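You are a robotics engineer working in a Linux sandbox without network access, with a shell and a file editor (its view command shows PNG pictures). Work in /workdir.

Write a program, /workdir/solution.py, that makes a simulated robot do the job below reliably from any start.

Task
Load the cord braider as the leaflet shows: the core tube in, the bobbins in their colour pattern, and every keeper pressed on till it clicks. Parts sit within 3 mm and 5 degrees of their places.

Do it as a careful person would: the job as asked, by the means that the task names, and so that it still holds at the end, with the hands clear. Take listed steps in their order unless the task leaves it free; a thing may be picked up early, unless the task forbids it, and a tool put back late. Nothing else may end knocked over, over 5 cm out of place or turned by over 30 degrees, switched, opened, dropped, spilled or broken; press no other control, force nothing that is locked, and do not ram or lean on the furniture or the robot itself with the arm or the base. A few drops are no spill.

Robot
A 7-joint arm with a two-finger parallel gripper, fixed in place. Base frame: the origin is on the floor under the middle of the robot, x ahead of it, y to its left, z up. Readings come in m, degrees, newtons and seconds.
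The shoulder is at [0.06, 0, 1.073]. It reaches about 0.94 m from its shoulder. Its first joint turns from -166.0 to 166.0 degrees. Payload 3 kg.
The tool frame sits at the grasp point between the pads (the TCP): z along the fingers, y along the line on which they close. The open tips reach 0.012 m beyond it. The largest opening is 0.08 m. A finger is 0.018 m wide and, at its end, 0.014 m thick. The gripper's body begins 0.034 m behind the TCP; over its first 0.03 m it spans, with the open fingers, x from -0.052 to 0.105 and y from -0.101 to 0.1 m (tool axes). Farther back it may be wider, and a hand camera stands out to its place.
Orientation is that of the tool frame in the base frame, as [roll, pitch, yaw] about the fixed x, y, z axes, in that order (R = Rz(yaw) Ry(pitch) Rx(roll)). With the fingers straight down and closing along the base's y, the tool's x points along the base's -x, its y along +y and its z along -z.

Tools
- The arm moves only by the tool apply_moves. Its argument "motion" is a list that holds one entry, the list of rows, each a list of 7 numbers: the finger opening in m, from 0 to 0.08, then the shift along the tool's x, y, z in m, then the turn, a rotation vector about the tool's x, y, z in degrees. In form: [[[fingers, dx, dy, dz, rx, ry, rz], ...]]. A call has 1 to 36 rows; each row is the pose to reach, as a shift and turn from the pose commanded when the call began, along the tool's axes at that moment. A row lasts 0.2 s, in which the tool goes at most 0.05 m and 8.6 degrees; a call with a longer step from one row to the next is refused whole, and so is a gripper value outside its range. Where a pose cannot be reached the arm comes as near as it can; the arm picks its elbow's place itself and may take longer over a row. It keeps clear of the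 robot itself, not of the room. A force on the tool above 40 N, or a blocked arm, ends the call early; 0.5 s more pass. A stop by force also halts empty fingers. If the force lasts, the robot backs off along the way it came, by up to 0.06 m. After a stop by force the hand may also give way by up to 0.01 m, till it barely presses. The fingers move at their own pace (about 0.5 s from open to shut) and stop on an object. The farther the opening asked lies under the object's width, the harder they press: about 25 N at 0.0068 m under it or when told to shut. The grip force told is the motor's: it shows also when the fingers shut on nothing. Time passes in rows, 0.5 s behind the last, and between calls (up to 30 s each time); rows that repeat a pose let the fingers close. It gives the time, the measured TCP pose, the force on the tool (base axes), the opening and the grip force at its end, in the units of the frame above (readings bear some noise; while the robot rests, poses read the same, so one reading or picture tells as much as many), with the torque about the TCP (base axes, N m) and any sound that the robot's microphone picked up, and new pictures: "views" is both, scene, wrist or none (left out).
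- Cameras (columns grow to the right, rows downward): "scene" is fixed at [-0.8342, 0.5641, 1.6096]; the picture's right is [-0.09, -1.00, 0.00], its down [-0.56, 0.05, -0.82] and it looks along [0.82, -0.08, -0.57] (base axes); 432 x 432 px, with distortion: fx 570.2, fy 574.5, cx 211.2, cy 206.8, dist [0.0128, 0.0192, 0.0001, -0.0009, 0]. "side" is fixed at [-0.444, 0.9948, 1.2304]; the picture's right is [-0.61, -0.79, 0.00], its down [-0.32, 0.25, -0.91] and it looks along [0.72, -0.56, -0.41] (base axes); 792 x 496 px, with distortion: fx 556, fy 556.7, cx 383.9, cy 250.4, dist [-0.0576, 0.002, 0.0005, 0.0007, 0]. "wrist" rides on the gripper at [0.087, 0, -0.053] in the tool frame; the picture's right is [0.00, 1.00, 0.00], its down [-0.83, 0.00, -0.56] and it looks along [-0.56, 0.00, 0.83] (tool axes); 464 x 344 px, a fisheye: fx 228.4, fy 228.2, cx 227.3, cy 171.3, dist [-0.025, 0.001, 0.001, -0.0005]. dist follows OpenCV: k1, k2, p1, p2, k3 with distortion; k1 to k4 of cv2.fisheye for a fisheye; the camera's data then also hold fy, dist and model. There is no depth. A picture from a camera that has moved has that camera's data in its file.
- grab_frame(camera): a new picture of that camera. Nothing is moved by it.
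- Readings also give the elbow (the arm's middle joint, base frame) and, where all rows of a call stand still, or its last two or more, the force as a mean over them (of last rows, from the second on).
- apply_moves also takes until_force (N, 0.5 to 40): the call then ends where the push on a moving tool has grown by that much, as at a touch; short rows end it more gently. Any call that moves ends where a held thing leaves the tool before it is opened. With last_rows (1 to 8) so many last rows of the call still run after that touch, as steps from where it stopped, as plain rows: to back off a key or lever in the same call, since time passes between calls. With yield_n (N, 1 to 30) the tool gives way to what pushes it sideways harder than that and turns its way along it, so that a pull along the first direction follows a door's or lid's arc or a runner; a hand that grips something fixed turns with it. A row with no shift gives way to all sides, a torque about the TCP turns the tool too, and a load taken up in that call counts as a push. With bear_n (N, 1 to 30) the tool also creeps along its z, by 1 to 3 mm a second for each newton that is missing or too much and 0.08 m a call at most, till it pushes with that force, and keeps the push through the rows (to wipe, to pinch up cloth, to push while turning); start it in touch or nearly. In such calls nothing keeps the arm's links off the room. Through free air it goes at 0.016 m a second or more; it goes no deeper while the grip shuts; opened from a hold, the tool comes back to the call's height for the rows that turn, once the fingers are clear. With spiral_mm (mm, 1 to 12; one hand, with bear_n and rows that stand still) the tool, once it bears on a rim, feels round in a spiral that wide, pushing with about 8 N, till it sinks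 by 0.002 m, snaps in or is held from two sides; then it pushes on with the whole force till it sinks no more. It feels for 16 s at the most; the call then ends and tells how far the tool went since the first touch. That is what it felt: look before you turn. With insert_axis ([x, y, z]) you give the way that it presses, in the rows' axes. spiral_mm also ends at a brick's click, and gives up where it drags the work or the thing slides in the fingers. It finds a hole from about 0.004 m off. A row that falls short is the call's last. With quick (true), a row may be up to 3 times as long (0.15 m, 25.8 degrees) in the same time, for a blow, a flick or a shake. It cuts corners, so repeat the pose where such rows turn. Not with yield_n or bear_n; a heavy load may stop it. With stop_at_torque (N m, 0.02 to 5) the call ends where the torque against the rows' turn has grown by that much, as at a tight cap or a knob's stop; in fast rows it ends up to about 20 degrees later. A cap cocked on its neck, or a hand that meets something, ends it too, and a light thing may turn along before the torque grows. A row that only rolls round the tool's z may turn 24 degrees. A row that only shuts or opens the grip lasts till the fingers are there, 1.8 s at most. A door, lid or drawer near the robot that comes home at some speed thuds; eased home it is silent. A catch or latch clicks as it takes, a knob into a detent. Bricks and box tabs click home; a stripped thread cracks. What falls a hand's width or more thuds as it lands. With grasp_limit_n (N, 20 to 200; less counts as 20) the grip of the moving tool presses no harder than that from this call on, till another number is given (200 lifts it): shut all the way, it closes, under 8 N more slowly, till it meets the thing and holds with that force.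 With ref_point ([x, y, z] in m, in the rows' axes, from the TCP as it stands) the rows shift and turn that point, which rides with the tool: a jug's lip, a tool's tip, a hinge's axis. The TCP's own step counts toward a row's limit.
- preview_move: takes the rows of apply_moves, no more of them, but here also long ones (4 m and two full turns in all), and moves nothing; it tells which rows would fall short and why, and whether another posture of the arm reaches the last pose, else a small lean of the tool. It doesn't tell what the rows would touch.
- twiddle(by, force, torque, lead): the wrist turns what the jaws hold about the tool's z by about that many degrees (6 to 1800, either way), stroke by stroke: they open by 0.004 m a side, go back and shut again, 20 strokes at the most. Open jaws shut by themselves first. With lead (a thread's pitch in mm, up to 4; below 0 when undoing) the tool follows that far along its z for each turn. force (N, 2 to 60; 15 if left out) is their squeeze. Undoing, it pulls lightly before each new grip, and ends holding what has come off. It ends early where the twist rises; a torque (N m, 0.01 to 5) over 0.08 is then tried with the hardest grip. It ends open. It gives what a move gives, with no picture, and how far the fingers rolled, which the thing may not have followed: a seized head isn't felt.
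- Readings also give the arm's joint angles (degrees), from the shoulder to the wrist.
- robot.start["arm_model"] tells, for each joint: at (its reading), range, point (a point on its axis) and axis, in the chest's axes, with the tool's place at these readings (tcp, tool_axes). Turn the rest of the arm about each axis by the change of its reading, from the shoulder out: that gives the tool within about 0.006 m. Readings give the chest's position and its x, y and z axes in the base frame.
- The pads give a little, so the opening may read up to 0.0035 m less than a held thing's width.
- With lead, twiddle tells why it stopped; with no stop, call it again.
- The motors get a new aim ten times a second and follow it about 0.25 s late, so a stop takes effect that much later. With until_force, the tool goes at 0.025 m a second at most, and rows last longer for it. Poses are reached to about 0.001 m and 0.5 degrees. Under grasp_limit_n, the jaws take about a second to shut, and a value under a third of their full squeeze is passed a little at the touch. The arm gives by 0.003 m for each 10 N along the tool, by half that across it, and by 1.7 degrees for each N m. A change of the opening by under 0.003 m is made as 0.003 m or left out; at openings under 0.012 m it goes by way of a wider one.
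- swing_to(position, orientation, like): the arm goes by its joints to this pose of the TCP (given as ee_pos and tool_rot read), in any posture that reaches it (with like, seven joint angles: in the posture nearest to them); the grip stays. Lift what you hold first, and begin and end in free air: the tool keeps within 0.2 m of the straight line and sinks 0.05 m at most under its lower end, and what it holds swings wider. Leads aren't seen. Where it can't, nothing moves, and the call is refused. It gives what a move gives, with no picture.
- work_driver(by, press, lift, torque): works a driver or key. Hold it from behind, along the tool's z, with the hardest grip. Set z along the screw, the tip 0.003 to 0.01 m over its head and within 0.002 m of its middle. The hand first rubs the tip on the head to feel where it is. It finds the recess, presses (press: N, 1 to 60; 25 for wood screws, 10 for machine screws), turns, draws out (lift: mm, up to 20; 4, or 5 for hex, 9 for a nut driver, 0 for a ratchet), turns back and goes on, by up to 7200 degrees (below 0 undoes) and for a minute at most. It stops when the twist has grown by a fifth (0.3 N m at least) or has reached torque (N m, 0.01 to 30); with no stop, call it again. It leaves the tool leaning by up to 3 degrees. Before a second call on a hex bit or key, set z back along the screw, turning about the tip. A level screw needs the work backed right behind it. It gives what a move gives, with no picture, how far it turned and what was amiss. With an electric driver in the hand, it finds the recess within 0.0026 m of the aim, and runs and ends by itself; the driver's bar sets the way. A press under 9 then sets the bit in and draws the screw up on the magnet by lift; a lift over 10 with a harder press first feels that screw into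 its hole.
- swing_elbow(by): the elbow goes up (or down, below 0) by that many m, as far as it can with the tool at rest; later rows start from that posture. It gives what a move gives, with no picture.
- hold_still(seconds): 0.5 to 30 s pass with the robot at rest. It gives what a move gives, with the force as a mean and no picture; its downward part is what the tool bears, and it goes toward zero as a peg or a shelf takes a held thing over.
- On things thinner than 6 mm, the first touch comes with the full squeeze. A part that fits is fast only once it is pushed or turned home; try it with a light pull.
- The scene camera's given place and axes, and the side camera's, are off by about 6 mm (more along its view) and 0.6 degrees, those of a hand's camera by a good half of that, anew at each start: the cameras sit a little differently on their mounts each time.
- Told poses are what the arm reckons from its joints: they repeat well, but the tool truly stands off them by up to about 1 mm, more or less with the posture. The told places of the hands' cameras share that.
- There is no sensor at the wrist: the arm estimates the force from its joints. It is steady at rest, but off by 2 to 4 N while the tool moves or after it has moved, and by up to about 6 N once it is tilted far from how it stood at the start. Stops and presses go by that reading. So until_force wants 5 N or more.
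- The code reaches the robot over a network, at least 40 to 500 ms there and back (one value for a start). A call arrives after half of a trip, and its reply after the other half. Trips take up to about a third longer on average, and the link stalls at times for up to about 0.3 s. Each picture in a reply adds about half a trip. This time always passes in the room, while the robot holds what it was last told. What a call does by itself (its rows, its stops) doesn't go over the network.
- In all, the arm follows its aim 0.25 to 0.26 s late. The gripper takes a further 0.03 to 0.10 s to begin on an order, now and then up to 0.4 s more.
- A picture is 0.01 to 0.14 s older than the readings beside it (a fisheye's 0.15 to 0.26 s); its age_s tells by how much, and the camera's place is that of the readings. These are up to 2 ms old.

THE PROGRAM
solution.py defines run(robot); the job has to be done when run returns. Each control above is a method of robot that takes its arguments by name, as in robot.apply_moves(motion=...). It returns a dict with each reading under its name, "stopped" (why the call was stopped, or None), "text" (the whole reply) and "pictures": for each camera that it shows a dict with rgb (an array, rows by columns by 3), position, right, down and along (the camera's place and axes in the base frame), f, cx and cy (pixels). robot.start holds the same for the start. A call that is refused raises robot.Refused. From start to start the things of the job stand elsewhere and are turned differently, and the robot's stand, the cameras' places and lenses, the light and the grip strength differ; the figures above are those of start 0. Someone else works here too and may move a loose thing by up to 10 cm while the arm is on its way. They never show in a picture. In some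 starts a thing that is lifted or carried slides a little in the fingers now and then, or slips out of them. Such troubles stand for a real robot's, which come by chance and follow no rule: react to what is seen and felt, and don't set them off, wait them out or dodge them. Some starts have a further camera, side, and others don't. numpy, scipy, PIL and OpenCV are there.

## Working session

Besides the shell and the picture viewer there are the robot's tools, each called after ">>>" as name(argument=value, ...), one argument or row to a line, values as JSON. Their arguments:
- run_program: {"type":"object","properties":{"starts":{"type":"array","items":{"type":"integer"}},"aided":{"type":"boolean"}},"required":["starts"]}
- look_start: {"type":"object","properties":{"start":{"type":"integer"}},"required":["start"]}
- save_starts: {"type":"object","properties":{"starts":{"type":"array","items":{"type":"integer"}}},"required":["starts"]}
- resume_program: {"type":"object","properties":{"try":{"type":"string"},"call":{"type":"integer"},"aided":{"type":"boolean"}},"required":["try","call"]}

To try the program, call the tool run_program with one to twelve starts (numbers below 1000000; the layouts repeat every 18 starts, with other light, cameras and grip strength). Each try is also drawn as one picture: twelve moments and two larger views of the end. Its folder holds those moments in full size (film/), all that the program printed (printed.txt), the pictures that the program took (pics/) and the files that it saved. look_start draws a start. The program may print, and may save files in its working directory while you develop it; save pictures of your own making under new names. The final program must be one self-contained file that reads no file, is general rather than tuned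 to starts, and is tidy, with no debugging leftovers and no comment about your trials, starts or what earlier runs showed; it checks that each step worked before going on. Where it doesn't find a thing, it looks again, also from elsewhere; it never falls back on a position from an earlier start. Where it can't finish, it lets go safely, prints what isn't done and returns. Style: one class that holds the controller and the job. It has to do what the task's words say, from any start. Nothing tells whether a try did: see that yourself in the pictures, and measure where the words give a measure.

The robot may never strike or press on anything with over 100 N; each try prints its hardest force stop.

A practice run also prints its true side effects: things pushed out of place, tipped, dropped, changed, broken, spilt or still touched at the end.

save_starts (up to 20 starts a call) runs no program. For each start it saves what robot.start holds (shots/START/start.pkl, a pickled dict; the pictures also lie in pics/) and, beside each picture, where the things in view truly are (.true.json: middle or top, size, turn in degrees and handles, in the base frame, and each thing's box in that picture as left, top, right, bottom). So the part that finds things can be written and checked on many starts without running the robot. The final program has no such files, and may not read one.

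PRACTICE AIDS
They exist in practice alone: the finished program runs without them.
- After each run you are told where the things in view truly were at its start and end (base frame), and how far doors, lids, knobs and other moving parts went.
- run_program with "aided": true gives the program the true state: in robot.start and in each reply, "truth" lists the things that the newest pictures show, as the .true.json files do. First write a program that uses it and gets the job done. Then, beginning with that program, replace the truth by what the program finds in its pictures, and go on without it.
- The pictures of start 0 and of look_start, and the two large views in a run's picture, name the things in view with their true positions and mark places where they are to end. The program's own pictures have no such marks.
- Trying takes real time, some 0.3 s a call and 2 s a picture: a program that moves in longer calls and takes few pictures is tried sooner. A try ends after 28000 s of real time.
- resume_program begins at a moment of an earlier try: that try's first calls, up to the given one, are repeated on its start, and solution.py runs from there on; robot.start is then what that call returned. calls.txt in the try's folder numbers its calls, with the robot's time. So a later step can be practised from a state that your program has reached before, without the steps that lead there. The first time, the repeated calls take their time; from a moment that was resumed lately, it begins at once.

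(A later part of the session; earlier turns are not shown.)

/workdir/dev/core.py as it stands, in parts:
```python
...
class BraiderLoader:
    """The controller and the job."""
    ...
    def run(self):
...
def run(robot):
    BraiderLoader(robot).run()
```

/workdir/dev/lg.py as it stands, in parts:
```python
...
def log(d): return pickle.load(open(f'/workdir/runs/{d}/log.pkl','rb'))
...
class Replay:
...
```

```bash
cd /workdir && cat dev/src/f_leaflet.py dev/src/g_plan.py
```

```text
    # Reading the leaflet

    def leaflet_foot(self, cam, side):
        """The sheet whose straight foot hides the bench on this side of the braider, or None."""
        step = 0.0025
        local = grid(np.arange(0.15, 0.46, step), np.arange(-0.4, 0.4, 2 * step))
        floor = self.centre + local @ [heading(side), heading(side + 90)] - GEARS_OVER_BENCH * UP
        labels = labels_at(cam, floor)
        depth = int(0.06 / step)
        beyond = np.lib.stride_tricks.sliding_window_view(labels[1:], depth, axis=0)
        starts = (labels[:-depth] == BENCH) & (beyond != BENCH).all(2) & (beyond[..., 0] == GREY)
        points = floor[:-depth][starts & (starts.cumsum(0) == 1)]
        if len(points) < 30:
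            return None
        lines = [np.abs(depths[:, None] - depths) < 0.003
                 for depths in heading(side + np.arange(-30, 30.1, 0.5)) @ points.T]
        points = points[max(np.vstack(lines), key=np.sum)]
        right = np.linalg.svd(points - points.mean(0))[2][0]
        right *= np.sign(right @ heading(side - 90))
        along = (points - points.mean(0)) @ right
        if len(points) < 30 or not 0.7 < np.ptp(along) / SHEET_WIDTH < 1.1:
            return None
        back, lean = np.cross(UP, right), np.radians(SHEET_LEAN)
        return Record(corner=points.mean(0) + along.max() * right, back=back,
                      axes=np.array([right, np.cos(lean) * UP + np.sin(lean) * back]))

    def find_leaflet(self):
        for side in self.north + np.array([0, 20, -20, 60, -60, 100, -100]):
            twist = self.polar(np.array([*self.centre, side, 0]))[3]
            pose = self.above(self.centre, self.centre[2] + 0.2, np.clip(twist, *TWISTS[[0, -1]]), 8)
            shot = self.look_from(pose)
            self.sheet = self.leaflet_foot(self.developed(shot, self.braider_solids()), side)
            if self.sheet:
                return shot
        raise Unfinished("the leaflet was not found")

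    def sheet_points(self):
        """Points on the leaflet's face and on the ends of the stand behind it."""
        sheet = self.sheet
        face = box_points((-SHEET_WIDTH, 0, 0), (0, SHEET_HEIGHT, 0), 0.01)[::2, :2] @ sheet.axes
        ends = [x * sheet.axes[0] + up * sheet.axes[1] + depth * sheet.back
                for x in (-SHEET_WIDTH, 0) for up in np.arange(0, SHEET_HEIGHT, 0.015)
                for depth in np.arange(0, 0.8 * (SHEET_HEIGHT - up), 0.015)]
        return sheet.corner + np.vstack([face, ends])

    def behind_sheet(self, points, margin=0.0):
        along, back = ((points - self.sheet.corner) @ way
                       for way in (self.sheet.axes[0], self.sheet.back))
        return (along > -SHEET_WIDTH - margin) & (along < margin) & (back > -margin)

    def plan_view_colours(self, cam):
        """The bobbin colours of the printed plan view, from its top anticlockwise, or None."""
        step = 0.001
        local = grid(np.arange(-0.25, 0.08, step), np.arange(-0.01, 0.14, step))
        paper = self.sheet.corner + local @ self.sheet.axes
        image = np.log(sample(cam.brightness, project(cam, paper)) + np.float32(12))
        scales = np.arange(0.31, 0.39, 0.01)
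        scores = np.array([correlate(image, *plan_template(scale, step)) for scale in scales])
        best = np.unravel_index(scores.argmax(), scores.shape)

        def printed(points):
            flat = scales[best[0]] * points[:, [1, 0]] * [-1, 1]
            return sample(cam.rgb, project(cam, paper[best[1:]] + flat @ self.sheet.axes))

        box = printed(box_points((0.135, -0.025, 0), (0.16, 0.025, 0), 0.005))
        if scores[best] < 0.75 or (labelled(box) == YELLOW).mean() < 0.6:
            return None
        paper_white = np.median(printed(circle(0.145, 8) @ axes_turned(22.5)), 0)
        colours = []
        for index in range(8):
            ring = printed(SPINDLE_RINGS[index % 2] * heading(45 * index) + circle(0.014, 24))
            red, yellow = np.median(chroma(ring * paper_white.mean() / paper_white), 0)
            colours.append("gold" if yellow > max(0.045, 0.6 * red) else
                           "red" if red > 0.08 else "white")
        self.sheet.corner = self.sheet.corner + (local[best[1:]][0] - PLAN_VIEW[0]) * self.sheet.axes[0]
        return colours

    def read_pattern(self):
        """Reads the plan view from several places until two readings agree."""
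        readings = []
        facing = direction(self.sheet.back)
        for distance, pitch, turn in ((0.17, 30, 0), (0.19, 22, -15), (0.19, 22, 15), (0.22, 30, 0),
                                      (0.22, 15, -25), (0.26, 25, 25), (0.26, 15, 0)):
            slope = np.radians(pitch + 24)
            sight = np.sin(slope) * heading(facing + turn) - np.cos(slope) * UP
            eye = self.sheet.corner + PLAN_VIEW @ self.sheet.axes - distance * sight
            place = eye - tool_axes(facing + turn, pitch) @ CAMERA_PLACE
            if self.travel(np.array([*place, facing + turn, pitch])):
                colours = self.plan_view_colours(self.observe())
                if colours and colours in readings:
                    return colours
                readings.append(colours)
        raise Unfinished("the leaflet's pattern could not be read")

    # Planning round obstacles

    def wall_points(self):
        """Tall columns wherever the bench gives way, on its far sides, to something unknown."""
        unknown = np.uint8((self.open_bench() == 0) & ~self.behind_sheet(self.floor, 0.02))
        unknown = cv2.morphologyEx(unknown, cv2.MORPH_OPEN, disc(0.04 / MAP_STEP))
        feet = self.floor[unknown > cv2.erode(unknown, disc(1))]
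        inward = unit((self.shoulder - feet)[:, :2])
        steps = feet[:, None, :2] + np.arange(0.02, 0.2, 0.02)[:, None] * inward[:, None]
        feet = feet[self.map_value(self.floor_seen, steps).mean(1) > 0.3]
        return (feet[:, None] + np.arange(0, 0.45, 0.025)[:, None] * UP).reshape(-1, 3)

    def obstacles(self, ignoring=()):
        loose = [part_surface(part) for part in without(self.parts, ignoring)]
        fixed = [self.wall_points(), self.sheet_points(), *self.braider_solids()]
        return cKDTree(np.vstack(fixed + loose))

    def clearance(self, pose, boxes, obstacles):
        """How far the wrist and these boxes on the tool stay off things; negative out of reach."""
        place, tool = pose[:3], tool_axes(*pose[3:])
        flange = place - WRIST_BEHIND * tool[:, 2]
        hinge = unit(np.cross(tool[:, 2], (self.shoulder - flange) * [1, 1, 0]))
        wrist = flange + WRIST_ASIDE * np.cross(hinge, tool[:, 2])
        forearm = self.shoulder - wrist
        if np.linalg.norm(forearm) > WRIST_REACH:
            return -1
        balls = wrist + np.array([-0.07 * hinge, 0 * hinge, 0.07 * hinge, 0.12 * forearm])
        room = min(place[2] + lowest(boxes[FINGER_BOXES:], tool) - self.bench,
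                   min(*obstacles.query(balls)[0], *balls[:, 2] - self.bench) - WRIST_RADIUS)
        if room < 0:
            return room
        x, y, z = local = np.float32(tool.T @ obstacles.data.T - (place @ tool)[:, None])
        near = local[:, (np.abs(x) < 0.14) & (np.abs(y) < 0.13) & (np.abs(z + 0.1) < 0.2)]
        low, high = np.float32(boxes).transpose(1, 0, 2)[..., None]
        beyond = np.maximum(np.maximum(low - near, near - high), 0)
        return min(room, np.sqrt((beyond ** 2).sum(1).min(initial=1)))

    def ways_to(self, goal):
        """Routes up, across and down to the goal that keep clear, the lowest first."""
        start, obstacles = self.pose(), self.obstacles()
        boxes = hand_boxes(max(self.grip, self.reading["opening"]))
        if self.held:
            shape = part_points(self.held.kind, self.held.middle, self.held.axis)
            boxes = np.vstack([boxes, [[shape.min(0), shape.max(0)]]])
        hanging = KINDS[self.held.kind].length if self.held else FINGER_TIP
        least = max(start[2], goal[2], self.bench + KINDS["tube"].length + TRAVEL_ROOM + hanging)
        for height in least + np.arange(0, 0.2, 0.025):
            first, last = raised(start, height - start[2]), raised(goal, height - goal[2])
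            drawn_in = [self.from_polar(min(radius, 0.5), *rest)
                        for radius, *rest in map(self.polar, (first, last))]
            for across in ([first, last], [first, *drawn_in, last]):
                if all(self.clearance(pose, boxes, obstacles) > TRAVEL_ROOM
                       for pose in self.route(across)):
                    yield [*across, goal]

    def travel(self, goal, *then):
        """Goes round everything known to the goal, if the arm can go on from there as well."""
        self.mend_posture()
        for _, stops in zip(range(3), self.ways_to(goal)):
            if self.reachable([*stops, *then]):
                return self.move(*stops)
        return False

    def strain(self, poses):
        """Costs for poses that twist the wrist far, or leave it too little bend to steer with."""
        radius, _, height, twist, pitch = self.polar(poses.T)
        outward, sideways, _ = pitch * heading(twist).T
        bend = 110 * radius + 130 * (height - self.shoulder[2]) - 1.6 * outward
        off_middle = np.abs(twist - TWISTS.mean())
        costs = (1e-6 * off_middle + 0.001 * (off_middle > 115)
                 + 0.0001 * np.maximum(0, 0.6 * np.abs(sideways) - bend))
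        return np.where(off_middle < np.ptp(TWISTS) / 2 + 1, costs, np.inf)

    def best_pose(self, poses, openings, costs, failed, ignoring=()):
        """The pose that is best for its cost, its room, its strain and earlier failures, or None."""
        costs = costs + self.strain(poses) + 0.005 * sum(alike(poses, pose) for pose in failed)
        openings = np.broadcast_to(openings, len(poses))
        usable = np.flatnonzero(np.isfinite(costs) & (openings <= OPEN))
        best, obstacles = None, self.obstacles(ignoring)
        for i in usable[np.argsort(costs[usable])]:
            if best and best.cost <= costs[i]:
                break
            room = self.clearance(poses[i], hand_boxes(openings[i]), obstacles)
            cost = costs[i] + max(0, ROOM_WANTED - room) + 0.02 * max(0, 0.025 - room)
            if room > ROOM_NEEDED and (not best or cost < best.cost):
                best = Record(index=i, pose=poses[i], opening=openings[i], room=room, cost=cost)
        return best

    def go_above(self, poses, opening, costs, height, failed):
        """Brings the hand this high over the best pose that the arm reaches; gives that pose."""
        carrying = bool(self.held)
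        costs = costs + 2e-6 * np.abs(self.polar(poses.T)[3] - self.polar(self.pose())[3])
        for _ in range(8):
            best = self.best_pose(poses, opening, costs, failed)
            if not best or self.holding() != carrying:
                break
            if self.travel(raised(best.pose, height), best.pose):
                self.note("above", best.pose, best.room, len(failed))
                return best.pose
            failed.append(best.pose)
        return None

    def all_twists(self, place, pitch=0.0, offset=np.zeros(3)):
        """The poses at this pitch that bring a point, given in tool axes, to the place."""
        poses = np.array([self.above(place, place[2], twist, pitch) for twist in TWISTS])
        poses[:, :3] -= tool_axes(poses[:, 3], poses[:, 4]) @ offset
        return poses

    def best_grasp(self, part, ignoring=()):
        """The best way to take a part, or None.

        A part that does not stand upright is taken with the hand tipped far over its top end,
        so that tipping the hand the other way stands it up. Where there is no room for that, it
        is taken in any way, to be laid down where there is.
        """
        shape, lie = KINDS[part.kind], posture(part.axis)
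        yaws = self.all_twists(part.middle)[:, 3]
        if lie == LYING:
            yaws = direction(part.axis) + grid([0, 90, 180, 270], [0, -12, 12, -24, 24]).sum(2).ravel()
        yaw, pitch, gap, shift = grid(yaws, np.arange(-50, 51, 5), (0.012, 0.007),
                                      range(len(GRIP_SHIFTS))).reshape(-1, 4).T
        ahead, aside = GRIP_SHIFTS[shift.astype(int)].T
        along, across = heading(yaw) @ part.axis, heading(yaw + 90) @ part.axis
        by_ends, skew = np.abs(across) > 0.7, np.minimum(np.abs(along), np.abs(across))
        widths = np.where(by_ends, shape.length, 2 * shape.radius)
        openings = (widths + FINGER_WIDTH * skew) / np.sqrt(1 - skew ** 2) + gap + 2 * np.abs(aside)
        places = part.middle + ahead[:, None] * heading(yaw) + aside[:, None] * heading(yaw + 90)
        turning = ((pitch <= -45) | (pitch >= 25)) & (shift == 0) & part.ends_known
        if lie == LYING:
            under_hand = -np.sign(pitch * along) * ~by_ends
            places += np.outer(under_hand, part.axis) * min(0.4 * shape.length, shape.grip_height)
            turning &= (skew < 0.1) & (under_hand > 0 if part.kind == "keeper" else ~by_ends)
        else:
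            places += shape.grip_height * UP
        tips = lowest(hand_boxes(OPEN)[:FINGER_BOXES], tool_axes(yaw, pitch))
        places[:, 2] = np.maximum(places[:, 2], self.bench + TIP_ROOM - tips)
        poses = np.column_stack([places, yaw, pitch])
        costs = 0.0001 * np.abs(pitch) + 0.001 * (pitch != 0) + 0.001 * by_ends + 0.01 * skew
        if lie != UPRIGHT:
            costs = np.where(turning, 0.0005 * (pitch > -50) + 0.0015 * (pitch > 0), costs + 0.005)
        costs += 0.0015 * (gap < 0.01) + 0.4 * (np.abs(ahead) + np.abs(aside))
        costs -= 0.0004 * alike(poses, self.pose(), 4)
        grasp = self.best_pose(poses, openings, costs, part.failed, [part, *ignoring])
        if grasp:
            i = grasp.index
            grasp.width, grasp.by_ends, grasp.turning = widths[i], by_ends[i], turning[i]
            grasp.exact = lie == UPRIGHT and aside[i] == 0
        return grasp

    def free_spots(self):
        """Places on the open bench within easy reach, with costs for little room and a long way."""
        radius = np.linalg.norm((self.floor - self.shoulder)[..., :2], axis=2)
        inland = cv2.erode(self.open_bench(), disc(0.07 / MAP_STEP)) > 0
        spots = self.floor[::2, ::2][(inland & (radius > 0.38) & (radius < 0.7))[::2, ::2]]
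        room = cKDTree(self.obstacles().data[:, :2]).query(spots[:, :2])[0]
        way = np.linalg.norm(spots - self.held.origin[:3], axis=1)
        costs = 0.05 * np.maximum(0, 0.13 - room) + 0.003 * way + 0.01 * (way < 0.06)
        chosen = []
        for i in np.argsort(costs):
            if room[i] > 0.04 and all(np.linalg.norm(spots[i] - spots[j]) > 0.05 for j in chosen):
                chosen.append(i)
        return [(spots[i], costs[i]) for i in chosen[:10]]

    def restings(self):
        """Pitches at which the held part can be let go on the bench, its height then, and costs."""
        held, shape = self.held, KINDS[self.held.kind]
        found = []
        for pitch in np.arange(-70.0, 51, 5):
            tool = tool_axes(0.0, pitch)
            rise = tool[2] @ held.axis
            angle = np.degrees(np.arccos(np.clip(rise if held.kind == "keeper" else abs(rise), -1, 1)))
            lie = round(angle / 90)
            slant = abs(angle - 90 * lie)
            foot = (part_points(held.kind, held.middle, held.axis) @ tool[2]).min()
            drop = max(0, foot - lowest(hand_boxes(OPEN), tool) + TIP_ROOM)
            if slant <= shape.steady and drop < 0.004:
                cost = 0.05 * lie + 0.0008 * slant + drop + 0.00002 * abs(pitch)
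                found.append((pitch, tool[2] @ held.middle - foot + drop, cost))
        return found
```

```bash
cd /workdir && cat dev/src/h_hand.py dev/src/z_job.py; cat dev/wrap.py dev/lg.py dev/events.py dev/summ.py dev/t17.py
```

```text
    # Handling one part

    def held_in_room(self):
        place, axes = self.tool()
        return place + axes @ self.held.middle, axes @ self.held.axis

    def holding(self):
        """Whether a part is still between the jaws."""
        if self.held and self.reading["opening"] < 0.6 * self.held.width:
            self.note("lost", self.held.kind, self.pose(), self.reading["stopped"])
            self.held = None
        return bool(self.held)

    def lower_to(self, pose):
        """Comes down to a pose, the last stretch slowly; tells whether nothing was in the way."""
        return (self.move(raised(pose, 0.008), until_force=TOUCH)
                and self.nudge(pose[:3] - self.pose()[:3], rows=5, until_force=TOUCH))

    def take(self, pose, opening, *widths):
        """Shuts the jaws at a pose right below; gives which of these widths they hold, or None."""
        self.grip = opening
        self.move(raised(pose, self.pose()[2] - pose[2]))
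        if not self.lower_to(pose):
            self.note("in the way", (self.pose() - pose)[:3], self.reading["stopped"])
            return None
        self.set_grip(0)
        self.note("took", widths, self.reading["opening"], (self.pose() - pose)[:3])
        for width in widths:
            if -0.003 < self.reading["opening"] - width < 0.0025:
                return width
        self.set_grip(opening)
        return None

    def look_down_at(self, part):
        """Takes a picture with the camera right over a part, where nothing can hide it."""
        self.grip = OPEN
        poses = self.all_twists(np.array([*part.middle[:2], self.bench + 0.235]), -15, CAMERA_PLACE)
        part.in_view = False
        if self.go_above(poses, OPEN, 0, 0, []) is not None:
            self.observe()
        self.note("looked down", part.kind, part.middle, part.axis, part.in_view, part.seen, part.gone)
        return part.in_view

    def look_closely(self, part):
        """Brings the hand over a part till fresh pictures bear out the grasp; gives it, or None."""
        looked = from_above = False
        for _ in range(8):
            grasp = self.best_grasp(part)
            if not grasp:
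                break
            self.note("grasp", part.kind, part.middle, part.axis, part.ends_known, grasp.pose[3:], grasp.opening, grasp.room, grasp.cost, grasp.turning and posture(part.axis) > 0, looked)
            if looked and alike(grasp.pose, self.pose(), 12, 0.012):
                return grasp
            self.grip, looked = grasp.opening, False
            if self.travel(raised(grasp.pose, max(0.055, self.bench + 0.1 - grasp.pose[2])), grasp.pose):
                self.observe()
                looked = from_above or (part.in_view and part.seen > 0.85)
                if not looked and not part.gone:
                    from_above = self.look_down_at(part)
                if part.gone or not (looked or from_above):
                    part.failed.append(grasp.pose)
                    self.note("unconfirmed", part.gone)
                    break
            else:
                self.note("unreachable")
                part.failed.append(grasp.pose)
        return None

    def pick(self, part):
        """Takes a part off the bench; tells whether it is held."""
        grasp, shape = self.look_closely(part), KINDS[part.kind]
        if not grasp:
            return False
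        view = self.pose()
        width = self.take(grasp.pose, grasp.opening, grasp.width, 2 * shape.radius, shape.length)
        if width:
            place, axes = self.tool()
            axis = unit(part.axis @ axes * ([0, 1, 0] if grasp.by_ends else [1, 0, 1]))
            self.held = Record(kind=part.kind, middle=(part.middle - place) @ axes * [1, 0, 1],
                               axis=axis, width=width, origin=grasp.pose,
                               exact=grasp.exact and width == grasp.width)
            self.parts = without(self.parts, [part])
        else:
            part.failed.append(grasp.pose)
            part.range = 1.0
        self.move(raised(grasp.pose, view[2] - grasp.pose[2]))
        return self.holding()

    def let_go(self, rise):
        self.set_grip(min(OPEN, self.held.width + RELEASE_GAP))
        self.held = None
        self.move(raised(self.pose(), rise))

    def put_down(self):
        """Sets the held part on a free spot, upright if it can, or else back where it was."""
        held, failed = self.held, []
        poses, costs = [held.origin[None]], [[0.2]]
        for spot, spot_cost in self.free_spots():
            for pitch, height, cost in self.restings():
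                poses.append(self.all_twists(spot + height * UP, pitch, held.middle))
                costs.append([spot_cost + cost] * len(TWISTS))
        for _ in range(3):
            pose = self.go_above(np.vstack(poses), min(OPEN, held.width + RELEASE_GAP),
                                 np.concatenate(costs), 0.075, failed)
            if pose is not None:
                self.lower_to(pose)
                if self.holding() and self.pose()[2] < pose[2] + 0.008:
                    middle, axis = self.held_in_room()
                    self.note("put down", held.kind, middle, axis, self.pose() - pose, self.reading["stopped"])
                    self.let_go(0.08)
                    self.observe()
                    return
                failed.append(pose)
                self.move(raised(pose, 0.075))
            if not self.holding():
                return
        raise Unfinished(f"no place was found to put down a {KINDS[held.kind].name}")

    def enter(self, pose, depth):
        """Eases the held part into the mouth that lies this far over a pose, feeling round a bit."""
        for shift in np.vstack([np.zeros(3), circle(0.0015, 4)]):
            hover = raised(pose, depth + HOVER) + [*shift, 0, 0]
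            self.settle(hover)
            free = self.nudge(-(HOVER + 0.006) * UP, rows=10)
            self.note("enter", free, (self.pose() - raised(hover, -HOVER - 0.006))[:3], self.force())
            if not self.holding():
                break
            if free and self.pose()[2] < pose[2] + depth - 0.003:
                return True
            self.move(hover)
        return False

    def insert(self, seat):
        """Sets the held part on its spindle or in the bush; tells whether it is felt to be there."""
        held, depth = self.held, seat.depth - seat.drop
        pitch = np.degrees(np.arctan2(-held.axis[0], -held.axis[2]))
        poses = self.all_twists(seat.middle + seat.drop * UP, pitch, held.middle)
        pose = self.go_above(poses, held.width + RELEASE_GAP, 0, depth + HOVER, seat.failed)
        if pose is not None and self.enter(pose, depth):
            self.move(pose, until_force=1.5 * TOUCH)
            self.note("seat", (self.pose() - pose)[:3], self.force())
            if self.holding() and self.pose()[2] < pose[2] + min(0.009, 0.7 * depth):
                return True
        if self.holding():
            seat.failed += [] if pose is None else [pose]
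            return False
        for pose in poses[alike(poses, self.pose(), 3, 0.01)][:1]:
            self.move(raised(pose, depth + HOVER))
            if self.take(pose, held.width + RELEASE_GAP, held.width):
                self.held = held
        return self.holding()

    def press(self, seat):
        """Presses a keeper with the shut fingertips, step by step; tells whether it has clicked."""
        self.grip = 0
        top = seat.middle + (KINDS["keeper"].length / 2 + FINGER_TIP) * UP
        pose = self.go_above(self.all_twists(top + 0.008 * UP), 0, 0, 0.015, [])
        if pose is not None and self.settle(pose):
            self.nudge(np.zeros(3))
            rest = self.force()
            self.nudge(-0.009 * UP, rows=8)
            for _ in range(12):
                clicked = self.clicks > seat.clicks
                give_way = 0.00008 * (self.force() - rest) * [1, 1, 0]
                if not self.nudge(give_way - 0.002 * UP, rows=2) or clicked:
                    break
            self.note("press", self.clicks - seat.clicks, _, self.force() - rest, self.pose()[:3] - top, self.reading["stopped"])
            self.nudge(0.03 * UP, rows=3)
        return self.clicks > seat.clicks

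    # The job

    def seat(self, kind, index=None):
        """Where a part belongs, how deep it goes on or in, and how far above that it is let go."""
        if kind == "tube":
            foot, depth, drop = self.centre + BUSH_FLOOR * UP, BUSH_TOP - BUSH_FLOOR, 0.004
        elif kind == "keeper":
            foot = self.spindle(index) + (SPINDLE_TOP - CARRIER_TOP - KEEPER_DEPTH) * UP
            depth, drop = KEEPER_DEPTH, 0.002
        else:
            foot, depth, drop = self.spindle(index), SPINDLE_TOP - CARRIER_TOP, 0.001
        where = "in the bush" if index is None else f"on the {COMPASS[index]} spindle"
        return Record(kind=kind, middle=foot + KINDS[kind].length / 2 * UP, axis=UP, depth=depth,
                      drop=drop, name=f"{KINDS[kind].name} {where}", failed=[], done=False)

    def all_found(self):
        """Whether a loose part is known for each empty seat."""
        kinds = [seat.kind for seat in without(self.seats, self.mounted)]
        return all(len(self.trusted(kind)) >= kinds.count(kind) for kind in kinds)

    def choose(self, kind):
        """The part to take next: the handiest of this kind, else one that is in its way, or None."""
        parts = self.trusted(kind) or self.known(kind)
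        best, least = None, np.inf
        for part in nearest_first(parts, self.centre):
            grasp = self.best_grasp(part)
            if grasp and grasp.cost + 0.003 * len(part.failed) < least:
                best, least = part, grasp.cost + 0.003 * len(part.failed)
            if least < 0.001:
                break
        if best:
            return best
        for part in parts:
            if not self.look_down_at(part):
                part.failed.append(self.pose())
            others = [other for other in without(self.parts, [part, *self.known("holder")])
                      if np.linalg.norm(other.middle - part.middle) < 0.15]
            if self.best_grasp(part):
                return part
            if others and self.best_grasp(part, others):
                return next(filter(self.best_grasp, nearest_first(others, part.middle)), None)
        return None

    def fetch(self, kind):
        """Tries for a part of this kind; tells whether one is now held upright and true."""
        part = self.choose(kind)
        if part and self.pick(part):
            if part.kind == kind and self.held.exact:
                return True
            self.put_down()
        return False

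    def mount(self, seat):
        """Puts a part into its seat, looking for whatever goes astray on the way."""
        vain_searches = 0
        for _ in range(ATTEMPTS):
            if vain_searches < 2:
                vain_searches += not self.search(lambda: self.trusted(seat.kind))
            elif not self.known(seat.kind):
                raise Unfinished(f"no {KINDS[seat.kind].name} was found")
            seat.clicks = self.clicks
            if self.fetch(seat.kind) and self.insert(seat):
                self.let_go(0.03 if seat.kind == "keeper" else 0.07)
                self.mounted.append(seat)
                seat.done = seat.kind != "keeper" or any(self.press(seat) for _ in range(3))
                return
            if self.holding():
                self.put_down()
            self.search(self.all_found, 1)
        raise Unfinished(f"the {seat.name} could not be put in place")

    def shut_in(self, keeper):
        """Whether a keeper would be hard to take from beside the loaded braider, and is not yet."""
        movable = without(self.parts, self.known("holder"))
        self.mounted = self.seats
        later = self.best_grasp(keeper, movable)
        self.mounted = []
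        if later and later.cost < 0.005:
            return False
        now = self.best_grasp(keeper)
        self.note("shut in?", keeper.middle, later and (later.cost, later.pose[3:]), now and (now.cost, now.pose[3:]))
        return bool(now) and (not later or now.cost < later.cost - 0.0015)

    def free_keepers(self):
        """Moves those keepers into the open that the bobbins would shut in."""
        for _ in range(6):
            keeper = next(filter(self.shut_in, self.known("keeper")), None)
            if not keeper:
                return
            if self.pick(keeper):
                self.put_down()
            self.search(self.all_found, 1)

    def survey(self):
        """Finds the braider, reads the leaflet, lists the seats in its order, finds the parts."""
        self.find_braider()
        shots = self.calibration_shots()
        self.calibrate(shots)
        self.learn_colours(shots)
        for shot in shots + [self.find_leaflet()]:
            self.observe(shot)
        pattern = self.read_pattern()
        rare_first = sorted(range(8), key=lambda index: pattern.count(pattern[index]) > 2)
        self.seats = [self.seat("tube"), *[self.seat(pattern[i], i) for i in rare_first],
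                      *[self.seat("keeper", i) for i in range(8)]]
        for north, west, yaw in LOOKOUTS:
            place = self.on_braider([north, west, 0])
            self.look_over(place, 0.22, self.polar(np.array([*place, self.north + yaw, 0]))[3])
        self.note("parts", pattern, {kind: len(self.known(kind)) for kind in KINDS})
        self.search(self.all_found)

    def withdraw(self):
        """Sets down what is still held and takes the open hand clear of everything."""
        if self.holding():
            self.lower_to(raised(self.pose(), self.bench - self.pose()[2]))
            self.let_go(0.07)
        if self.seats:
            self.move(raised(self.pose(), max(0, self.centre[2] + 0.16 - self.pose()[2])))
        self.set_grip(OPEN)

    def run(self):
        try:
            self.survey()
            self.free_keepers()
            for seat in self.seats:
                self.mount(seat)
        except (Unfinished, self.robot.Refused) as reason:
            print(f"Stopped: {reason}.")
        self.withdraw()
        left = [seat.name for seat in self.seats if not seat.done] if self.seats else ["everything"]
        print(f"Not done: {', '.join(left)}." if left else "The braider is loaded.")


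def run(robot):
    BraiderLoader(robot).run()


# ---- development logging ----
import pickle as _pickle, traceback as _tb, time as _time
_run = run


def _note(self, *items):
    with open("notes.txt", "a") as f:
        print(getattr(self.robot, "calls", lambda: 0)(), *[np.round(x, 4) if isinstance(x, (float, np.ndarray)) else x for x in items], file=f)


BraiderLoader.note = _note


class _Log:
    def __init__(s, robot):
        s.r = robot; s.Refused = robot.Refused; s.start = robot.start; s.log = [('start', {}, dict(robot.start))]

    def calls(s):
        return len(s.log)

    def __getattr__(s, name):
        def call(**kw):
            try:
                o = getattr(s.r, name)(**kw)
            except s.Refused as e:
                s.log.append((name, kw, {'refused': str(e)})); raise
            s.log.append((name, kw, dict(o)))
            return o
        return call


def run(robot):
    np.set_printoptions(suppress=True, linewidth=200)
    w = _Log(robot)
    try:
        _run(w)
    except Exception:
        print(_tb.format_exc())
    finally:
        print('cpu', round(_time.process_time(), 1), 'calls', len(w.log))
        _pickle.dump(w.log, open('log.pkl', 'wb'))
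import sys; sys.path.insert(0,'/workdir/dev')
import pickle, glob, numpy as np, cv2
np.set_printoptions(suppress=True, linewidth=200)
def log(d): return pickle.load(open(f'/workdir/runs/{d}/log.pkl','rb'))
def frames(L): return [(i,o['pictures']['wrist']['rgb']) for i,(n,k,o) in enumerate(L) if n!='start' and 'wrist' in (o.get('pictures') or {})]
def sheet(ims,cols=4,path='/workdir/dev/a.png',gamma=0.75,names=None):
    out=[]
    for i,im in enumerate(ims):
        im=(255*(im/255.)**gamma).astype(np.uint8)[:,:,::-1].copy()
        if names: cv2.putText(im,str(names[i]),(3,16),0,0.55,(0,255,255),2)
        out.append(im)
    while len(out)%cols: out.append(out[0]*0)
    cv2.imwrite(path,np.vstack([np.hstack(out[i:i+cols]) for i in range(0,len(out),cols)]))
class Done(Exception): pass
class Replay:
    class Refused(Exception): pass
    def __init__(s,L,stop=None): s.L=L; s.i=1; s.start=L[0][2]; s.stop=stop or len(L)
    def calls(s): return s.i
    def __getattr__(s,name):
        def call(**kw):
            if s.i>=s.stop: raise Done()
            n,k,o=s.L[s.i]
            if n!=name: raise Done(f'diverged at {s.i}: {n} vs {name}')
            s.i+=1
            if 'refused' in o: raise s.Refused(o['refused'])
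            return o
        return call
def job(d):
    from core import BraiderLoader
    BraiderLoader.note=lambda *a:None
    j=BraiderLoader(type('R',(),{'start':d['start']})); vars(j).update(d['job']); return j
KN={'red bobbin':'red','gold bobbin':'gold','white bobbin':'white','brass core tube':'tube','bobbin keeper':'keeper'}
from lg import *
import sys
from scipy.spatial.transform import Rotation
def events(d):
    L=log(d); known=[]; last=None; base=None
    for i,(n,k,o) in enumerate(L):
        T=o.get('truth')
        if not T or 'ee_pos' not in o: continue
        tcp=np.array(o['ee_pos']); R=Rotation.from_euler('xyz',o['tool_rot'],degrees=True).as_matrix()
        gripping=o['finger_force']>5 and o['opening']>0.008
        heldnow=False
        for t in T:
            c=np.array(t['centre']); nm=KN.get(t['name'],t['name'])
            if gripping and np.linalg.norm(c-tcp)<0.045 and abs(o['opening']-t['size'][0])<0.004:
                rel=(c-tcp)@R; heldnow=True
                if base is None: base=(rel,t['tilt'])
                elif np.linalg.norm(rel-base[0])>0.0022 or abs(t['tilt']-base[1])>=3:
                    print('  ',i,round(o['t'],1),'slide',nm,np.round((rel-base[0])*1000,1),'tilt',t['tilt'],'z',c[2]); base=(rel,t['tilt'])
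                continue
            if i==0 or not any(nm==a and np.linalg.norm(c-b)<0.004 for a,b in known):
                known.append((nm,c))
                seated=(abs(c[2]-0.822)<0.003 and nm!='keeper') or (nm=='keeper' and 0.857<c[2]<0.863) or (nm=='tube' and abs(c[2]-0.794)<0.003)
                if i>66 and not (seated and t['tilt']<4): print('  ',i,round(o['t'],1),'new place',nm,c,'tilt',t['tilt'],'tcp',np.round(tcp,3),'open',o['opening'])
        if not gripping: base=None
        if o.get('heard') and o['heard']!='snap': print('  ',i,'heard',o['heard'])
        if o.get('stopped') and 'changed by as much' not in o['stopped']: print('  ',i,round(o['t'],1),'stopped',o['stopped'][:110],np.round(tcp,3))
for d in sys.argv[1:]:
    print(d); events(d)
# one line per start of a run + the notable notes
import sys,glob,re,os
run=sys.argv[1]; pat=sys.argv[2] if len(sys.argv)>2 else 'lost|flipped|search|unconfirmed|unreachable|in the way|put down|shut in|looked down|enter False'
for d in sorted(glob.glob(f'/workdir/runs/{run}_start*'),key=lambda d:int(d.split('start')[-1])):
    N=open(d+'/notes.txt').read().split('\n'); out=[]
    for l in N:
        m=re.match(r'(\d+) +('+pat+r')\b ?(\w*)',l)
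        if m:
            k=m.group(2)+(' '+m.group(3) if m.group(2) in('lost','put down','looked down') else '')
            if out and out[-1][1]==k: out[-1][2]+=1
            else: out.append([m.group(1),k,1])
    print(os.path.basename(d),'; '.join(f'{i} {k}'+(f' x{n}' if n>1 else '') for i,k,n in out)[:700])
# planning offline: time, coverage of keeper grasps beside the loaded braider, put-down options
from lg import *
import core as C, sys, time
from multiprocessing import Pool
D=pickle.load(open('data13.pkl','rb'))
def setup(d):
    x=D[d]; j=job(x); j.floor_seen=j.floor_seen.copy(); j.learn_colours(x['shots'][1:11])
    for s in x['shots'][1:19]: j.observe(s)
    pattern='red red gold red red gold red white'.split()
    j.seats=[j.seat('tube')]+[j.seat(k,i) for i,k in enumerate(pattern)]+[j.seat('keeper',i) for i in range(8)]
    return j
def test(d):
    j=setup(d); out=[d+' '+str({k:len(j.known(k)) for k in C.KINDS})+' r=%.2f'%np.linalg.norm((j.centre-j.shoulder)[:2])]
    t0=time.process_time(); row=[]
    for p in j.parts:
        if p.kind=='holder': continue
        j.mounted=j.seats if p.kind=='keeper' else []
        g=j.best_grasp(p,C.without(j.parts,j.known('keeper')+j.known('holder')) if p.kind=='keeper' else [])
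        if not g or g.cost>0.002: row.append(f'{p.kind}{"L" if abs(p.axis[2])<.5 else ""} '+(f'p{g.pose[4]:.0f} room {g.room*1e3:.1f} ex{int(g.exact)}' if g else 'NONE'))
    out.append('   %.1fs '%(time.process_time()-t0)+'; '.join(row))
    return out
if __name__=='__main__':
    for o in Pool(2).map(test,list(D)): print('\n'.join(o))
```

```bash
cd /workdir && python3 dev/events.py 016_start14 016_start30; sed -n '/^12[0-9] /,/^16[0-9] /p' runs/016_start14/notes.txt | cut -c1-220 | head -40; echo; grep -n "" runs/016_start30/notes.txt | tail -32 | cut -c1-220
```

```text
016_start14
   146 250.1 new place red [ 0.386 -0.031  0.757] tilt 96 tcp [ 0.469 -0.078  0.938] open 0.0
   146 heard thud
   146 250.1 stopped stopped in row 5: the held thing left the tool; the commanded pose is now the measured one [ 0.469 -0.078  0.938]
   148 252.3 new place red [ 0.506 -0.573  0.017] tilt 90 tcp [ 0.469 -0.078  0.963] open 0.0798
   148 heard thud, thud, thud
016_start30
   118 216.7 new place white [0.307 0.765 0.757] tilt 89 tcp [0.301 0.721 0.839] open 0.0
   118 216.7 stopped stopped in row 3: the held thing left the tool; the commanded pose is now the measured one [0.301 0.721 0.839]
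   134 250.0 new place white [0.629 0.187 0.757] tilt 90 tcp [0.613 0.178 0.757] open 0.0433
   146 272.4 slide white [-1.4 -0.3 -0.4] tilt 5 z 0.842
   149 279.8 new place white [0.608 0.144 0.766] tilt 0 tcp [0.608 0.148 0.785] open 0.0433
   239 448.4 new place red [0.437 0.792 0.757] tilt 90 tcp [0.396 0.803 0.839] open 0.0
   239 448.4 stopped stopped in row 3: the held thing left the tool; the commanded pose is now the measured one [0.396 0.803 0.839]
121 took (np.float64(0.0352), 0.0352, 0.0522) 0.0353 [0.0004 0.0002 0.0008]
124 above [ 0.4718 -0.2931  0.8411  9.5369 -0.1   ] 0.015594974 0
128 enter True [0.0001 0.0001 0.0002] [ 0.3  -0.33  1.06]
129 seat [-0.0002 -0.0004  0.0003] [ 3.  -3.  -0.2]
131 grasp red [ 0.4594 -0.0625  0.7653] [0. 0. 1.] True [-73.8887   0.    ] 0.0472 0.025942571 0.0001 False False
136 above [  0.4663  -0.1326   0.9005 -83.9304 -15.    ] 0.031245468 0
137 looked down red [ 0.4589 -0.0627  0.7653] [0. 0. 1.] True 0.6333 False
137 grasp red [ 0.4589 -0.0627  0.7653] [0. 0. 1.] True [-73.9304   0.    ] 0.0472 0.025887031 0.0001 False False
140 grasp red [ 0.4588 -0.0623  0.7653] [0. 0. 1.] True [-73.8769   0.    ] 0.0472 0.026248407 -0.0003 False True
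144 took (np.float64(0.0352), 0.0352, 0.0522) 0.0354 [-0.0001  0.0002 -0.0001]
147 lost red [  0.4692  -0.0775   0.9382 -73.9005  -0.1   ] stopped in row 5: the held thing left the tool; the commanded pose is now the measured one
147 search [ 0.4692 -0.0775  0.9382] (0.18, np.float64(-63.18119274350944))
150 search [ 0.5315 -0.0106  0.7392] (0.18, np.float64(-63.18119274350944))
153 search [ 0.4692 -0.0775  0.9382] (0.13, np.float64(86.81880725649056))
156 search [ 0.5315 -0.0106  0.7392] (0.13, np.float64(86.81880725649056))
159 grasp red [ 0.723  -0.1063  0.7653] [0. 0. 1.] True [-24.1075   0.    ] 0.0472 0.027288333 0.0001 False False
162 grasp red [ 0.723  -0.1054  0.7653] [0. 0. 1.] True [-24.0282   0.    ] 0.0472 0.027061 -0.0003 False True

75:240 lost red [ 0.3962  0.8031  0.8392 67.2    30.    ] stopped in row 3: the held thing left the tool; the commanded pose is now the measured one
76:240 search [0.3962 0.8031 0.8392] (0.18, np.float64(-0.08445824590768325))
77:245 above [  0.3831   0.7472   0.9001 219.5263 -15.    ] 0.12316415 1
78:246 looked down red [0.4371 0.7923 0.7564] [-0.9679  0.2515  0.    ] True 1.0 False
79:248 above [  0.3829   0.7475   0.9001 219.5491 -15.    ] 0.12331301 0
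80:249 looked down red [0.4373 0.7924 0.7564] [-0.9683  0.25    0.    ] True 1.0 False
81:251 above [  0.3831   0.7476   0.9001 219.5391 -15.    ] 0.12337742 0
82:252 looked down red [0.4372 0.7924 0.7564] [-0.9665  0.2568  0.    ] True 1.0 False
83:254 above [  0.383    0.7476   0.9001 219.5415 -15.    ] 0.12336635 0
84:255 looked down red [0.4373 0.7923 0.7564] [-0.9663  0.2573  0.    ] True 1.0 False
85:257 above [  0.3831   0.7475   0.9001 219.5339 -15.    ] 0.12332139 0
86:258 looked down red [0.4373 0.7924 0.7564] [-0.9653  0.2612  0.    ] True 1.0 False
87:260 above [  0.3831   0.7476   0.9001 219.5378 -15.    ] 0.123363204 0
88:261 looked down red [0.4372 0.7923 0.7564] [-0.9684  0.2495  0.    ] True 1.0 False
89:263 above [  0.383    0.7476   0.9001 219.5405 -15.    ] 0.12335334 0
90:264 looked down red [0.4371 0.7924 0.7564] [-0.9672  0.2538  0.    ] True 1.0 False
91:266 above [  0.3829   0.7477   0.9001 219.55   -15.    ] 0.123394385 0
92:267 looked down red [0.4372 0.7924 0.7564] [-0.9684  0.2494  0.    ] True 1.0 False
93:269 above [  0.383    0.7476   0.9001 219.5426 -15.    ] 0.123391986 0
94:270 looked down red [0.4374 0.7925 0.7564] [-0.968   0.2509  0.    ] True 1.0 False
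95:272 above [  0.3832   0.7477   0.9001 219.5329 -15.    ] 0.12343177 0
96:273 looked down red [0.4372 0.7925 0.7564] [-0.9683  0.2498  0.    ] True 1.0 False
97:275 above [  0.383    0.7478   0.9001 219.5498 -15.    ] 0.123446144 0
98:276 looked down red [0.4374 0.7925 0.7564] [-0.9674  0.2533  0.    ] True 1.0 False
99:278 above [  0.3831   0.7477   0.9001 219.5368 -15.    ] 0.123423025 0
100:279 looked down red [0.4371 0.7925 0.7564] [-0.9674  0.2534  0.    ] True 1.0 False
101:281 above [  0.3829   0.7477   0.9001 219.5518 -15.    ] 0.12343388 0
102:282 looked down red [0.4371 0.7922 0.7564] [-0.9677  0.2522  0.    ] True 1.0 False
103:284 above [  0.3829   0.7475   0.9001 219.5472 -15.    ] 0.12327591 0
104:285 looked down red [0.4371 0.7924 0.7564] [-0.9677  0.2522  0.    ] True 1.0 False
105:287 above [  0.3829   0.7476   0.9001 219.5487 -15.    ] 0.12336566 0
106:288 looked down red [0.4373 0.7922 0.7564] [-0.967   0.2546  0.    ] True 1.0 False
```

```bash
cd /workdir && ls runs/016_start14 runs/016_start14/film | head -40; cat runs/016_start14/printed.txt; cat runs/016_start30/printed.txt; head -3 runs/016_start14/notes.txt | cut -c1-250;  head -3 runs/016_start30/notes.txt | cut -c1-250
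```

```text
runs/016_start14:
calls.txt
film
film.png
log.pkl
notes.txt
pics
printed.txt
solution.py

runs/016_start14/film:
00_0s.png
01_37s.png
02_65s.png
03_105s.png
04_153s.png
05_190s.png
06_270s.png
07_335s.png
08_471s.png
09_652s.png
10_724s.png
11_816s.png
Stopped: no red bobbin was found.
Not done: red bobbin on the east spindle, keeper on the north spindle, keeper on the north-west spindle, keeper on the west spindle, keeper on the south-west spindle, keeper on the south spindle, keeper on the south-east spindle, keeper on the east spindle, keeper on the north-east spindle.
cpu 83.5 calls 524
Stopped: the red bobbin on the east spindle could not be put in place.
Not done: red bobbin on the east spindle, keeper on the north spindle, keeper on the north-west spindle, keeper on the west spindle, keeper on the south-west spindle, keeper on the south spindle, keeper on the south-east spindle, keeper on the east spindle, keeper on the north-east spindle.
cpu 42.0 calls 290
23 calibrated [ 0.4715 -0.2306  0.7825] 314.827 [ 0.0003 -0.0036 -0.0002 -0.566   0.3749 -0.0125  0.7953  0.0198  0.4604 -0.0029] 0.1066 2673
46 parts ['red', 'red', 'gold', 'red', 'red', 'gold', 'red', 'white'] {'holder': 1, 'tube': 1, 'red': 5, 'gold': 2, 'white': 1, 'keeper': 8}
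46 shut in? [ 0.3678 -0.1074  0.7476] (np.float64(0.00845493604369166), array([-64.21714494,  25.        ])) (np.float64(0.004506087649152982), array([145.78285506,  -5.        ]))
23 calibrated [0.408  0.5071 0.7821] 44.9393 [ 0.0031  0.0003  0.0042 -0.6412  0.4754 -0.0512  0.5253  0.1949 -0.0089 -0.003 ] 0.1086 2664
46 parts ['red', 'red', 'gold', 'red', 'red', 'gold', 'red', 'white'] {'holder': 1, 'tube': 1, 'red': 5, 'gold': 2, 'white': 1, 'keeper': 8}
46 shut in? [0.2833 0.406  0.7472] (np.float64(0.007077915091699428), array([26.18363226, 25.        ])) (np.float64(0.0030184332113419926), array([61.18363226, 10.        ]))
```

```bash
cd /workdir/dev && cat > t21.py <<'EOF'
from lg import *
import core as C, sys, pickle
C.BraiderLoader.note=lambda *a:None
def replay(d,stop):
    L=log(d); r=Replay(L,stop); j=C.BraiderLoader(r)
    try: j.run()
    except Done as e: print('done',r.i,e)
    return j,L
if __name__=='__main__':
    j,L=replay(sys.argv[1],int(sys.argv[2]))
    j.robot=None
    pickle.dump(j,open('job_%s_%s.pkl'%(sys.argv[1],sys.argv[2]),'wb'))
    for p in j.parts: print(p.kind,p.middle.round(3),p.axis.round(2),len(p.failed))
EOF
OMP_NUM_THREADS=1 python3 t21.py 016_start30 247
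```

```text
done 247 
keeper [0.647 0.358 0.747] [0. 0. 1.] 0
keeper [0.64  0.56  0.747] [0. 0. 1.] 0
keeper [0.348 0.337 0.747] [0. 0. 1.] 0
holder [0.708 0.334 0.749] [0. 0. 1.] 0
keeper [0.577 0.564 0.747] [0. 0. 1.] 0
keeper [0.744 0.389 0.747] [0. 0. 1.] 0
keeper [0.765 0.233 0.747] [0. 0. 1.] 0
keeper [0.774 0.297 0.747] [0. 0. 1.] 0
keeper [0.487 0.247 0.747] [0. 0. 1.] 0
red [0.437 0.792 0.756] [-0.97  0.25  0.  ] 0
```

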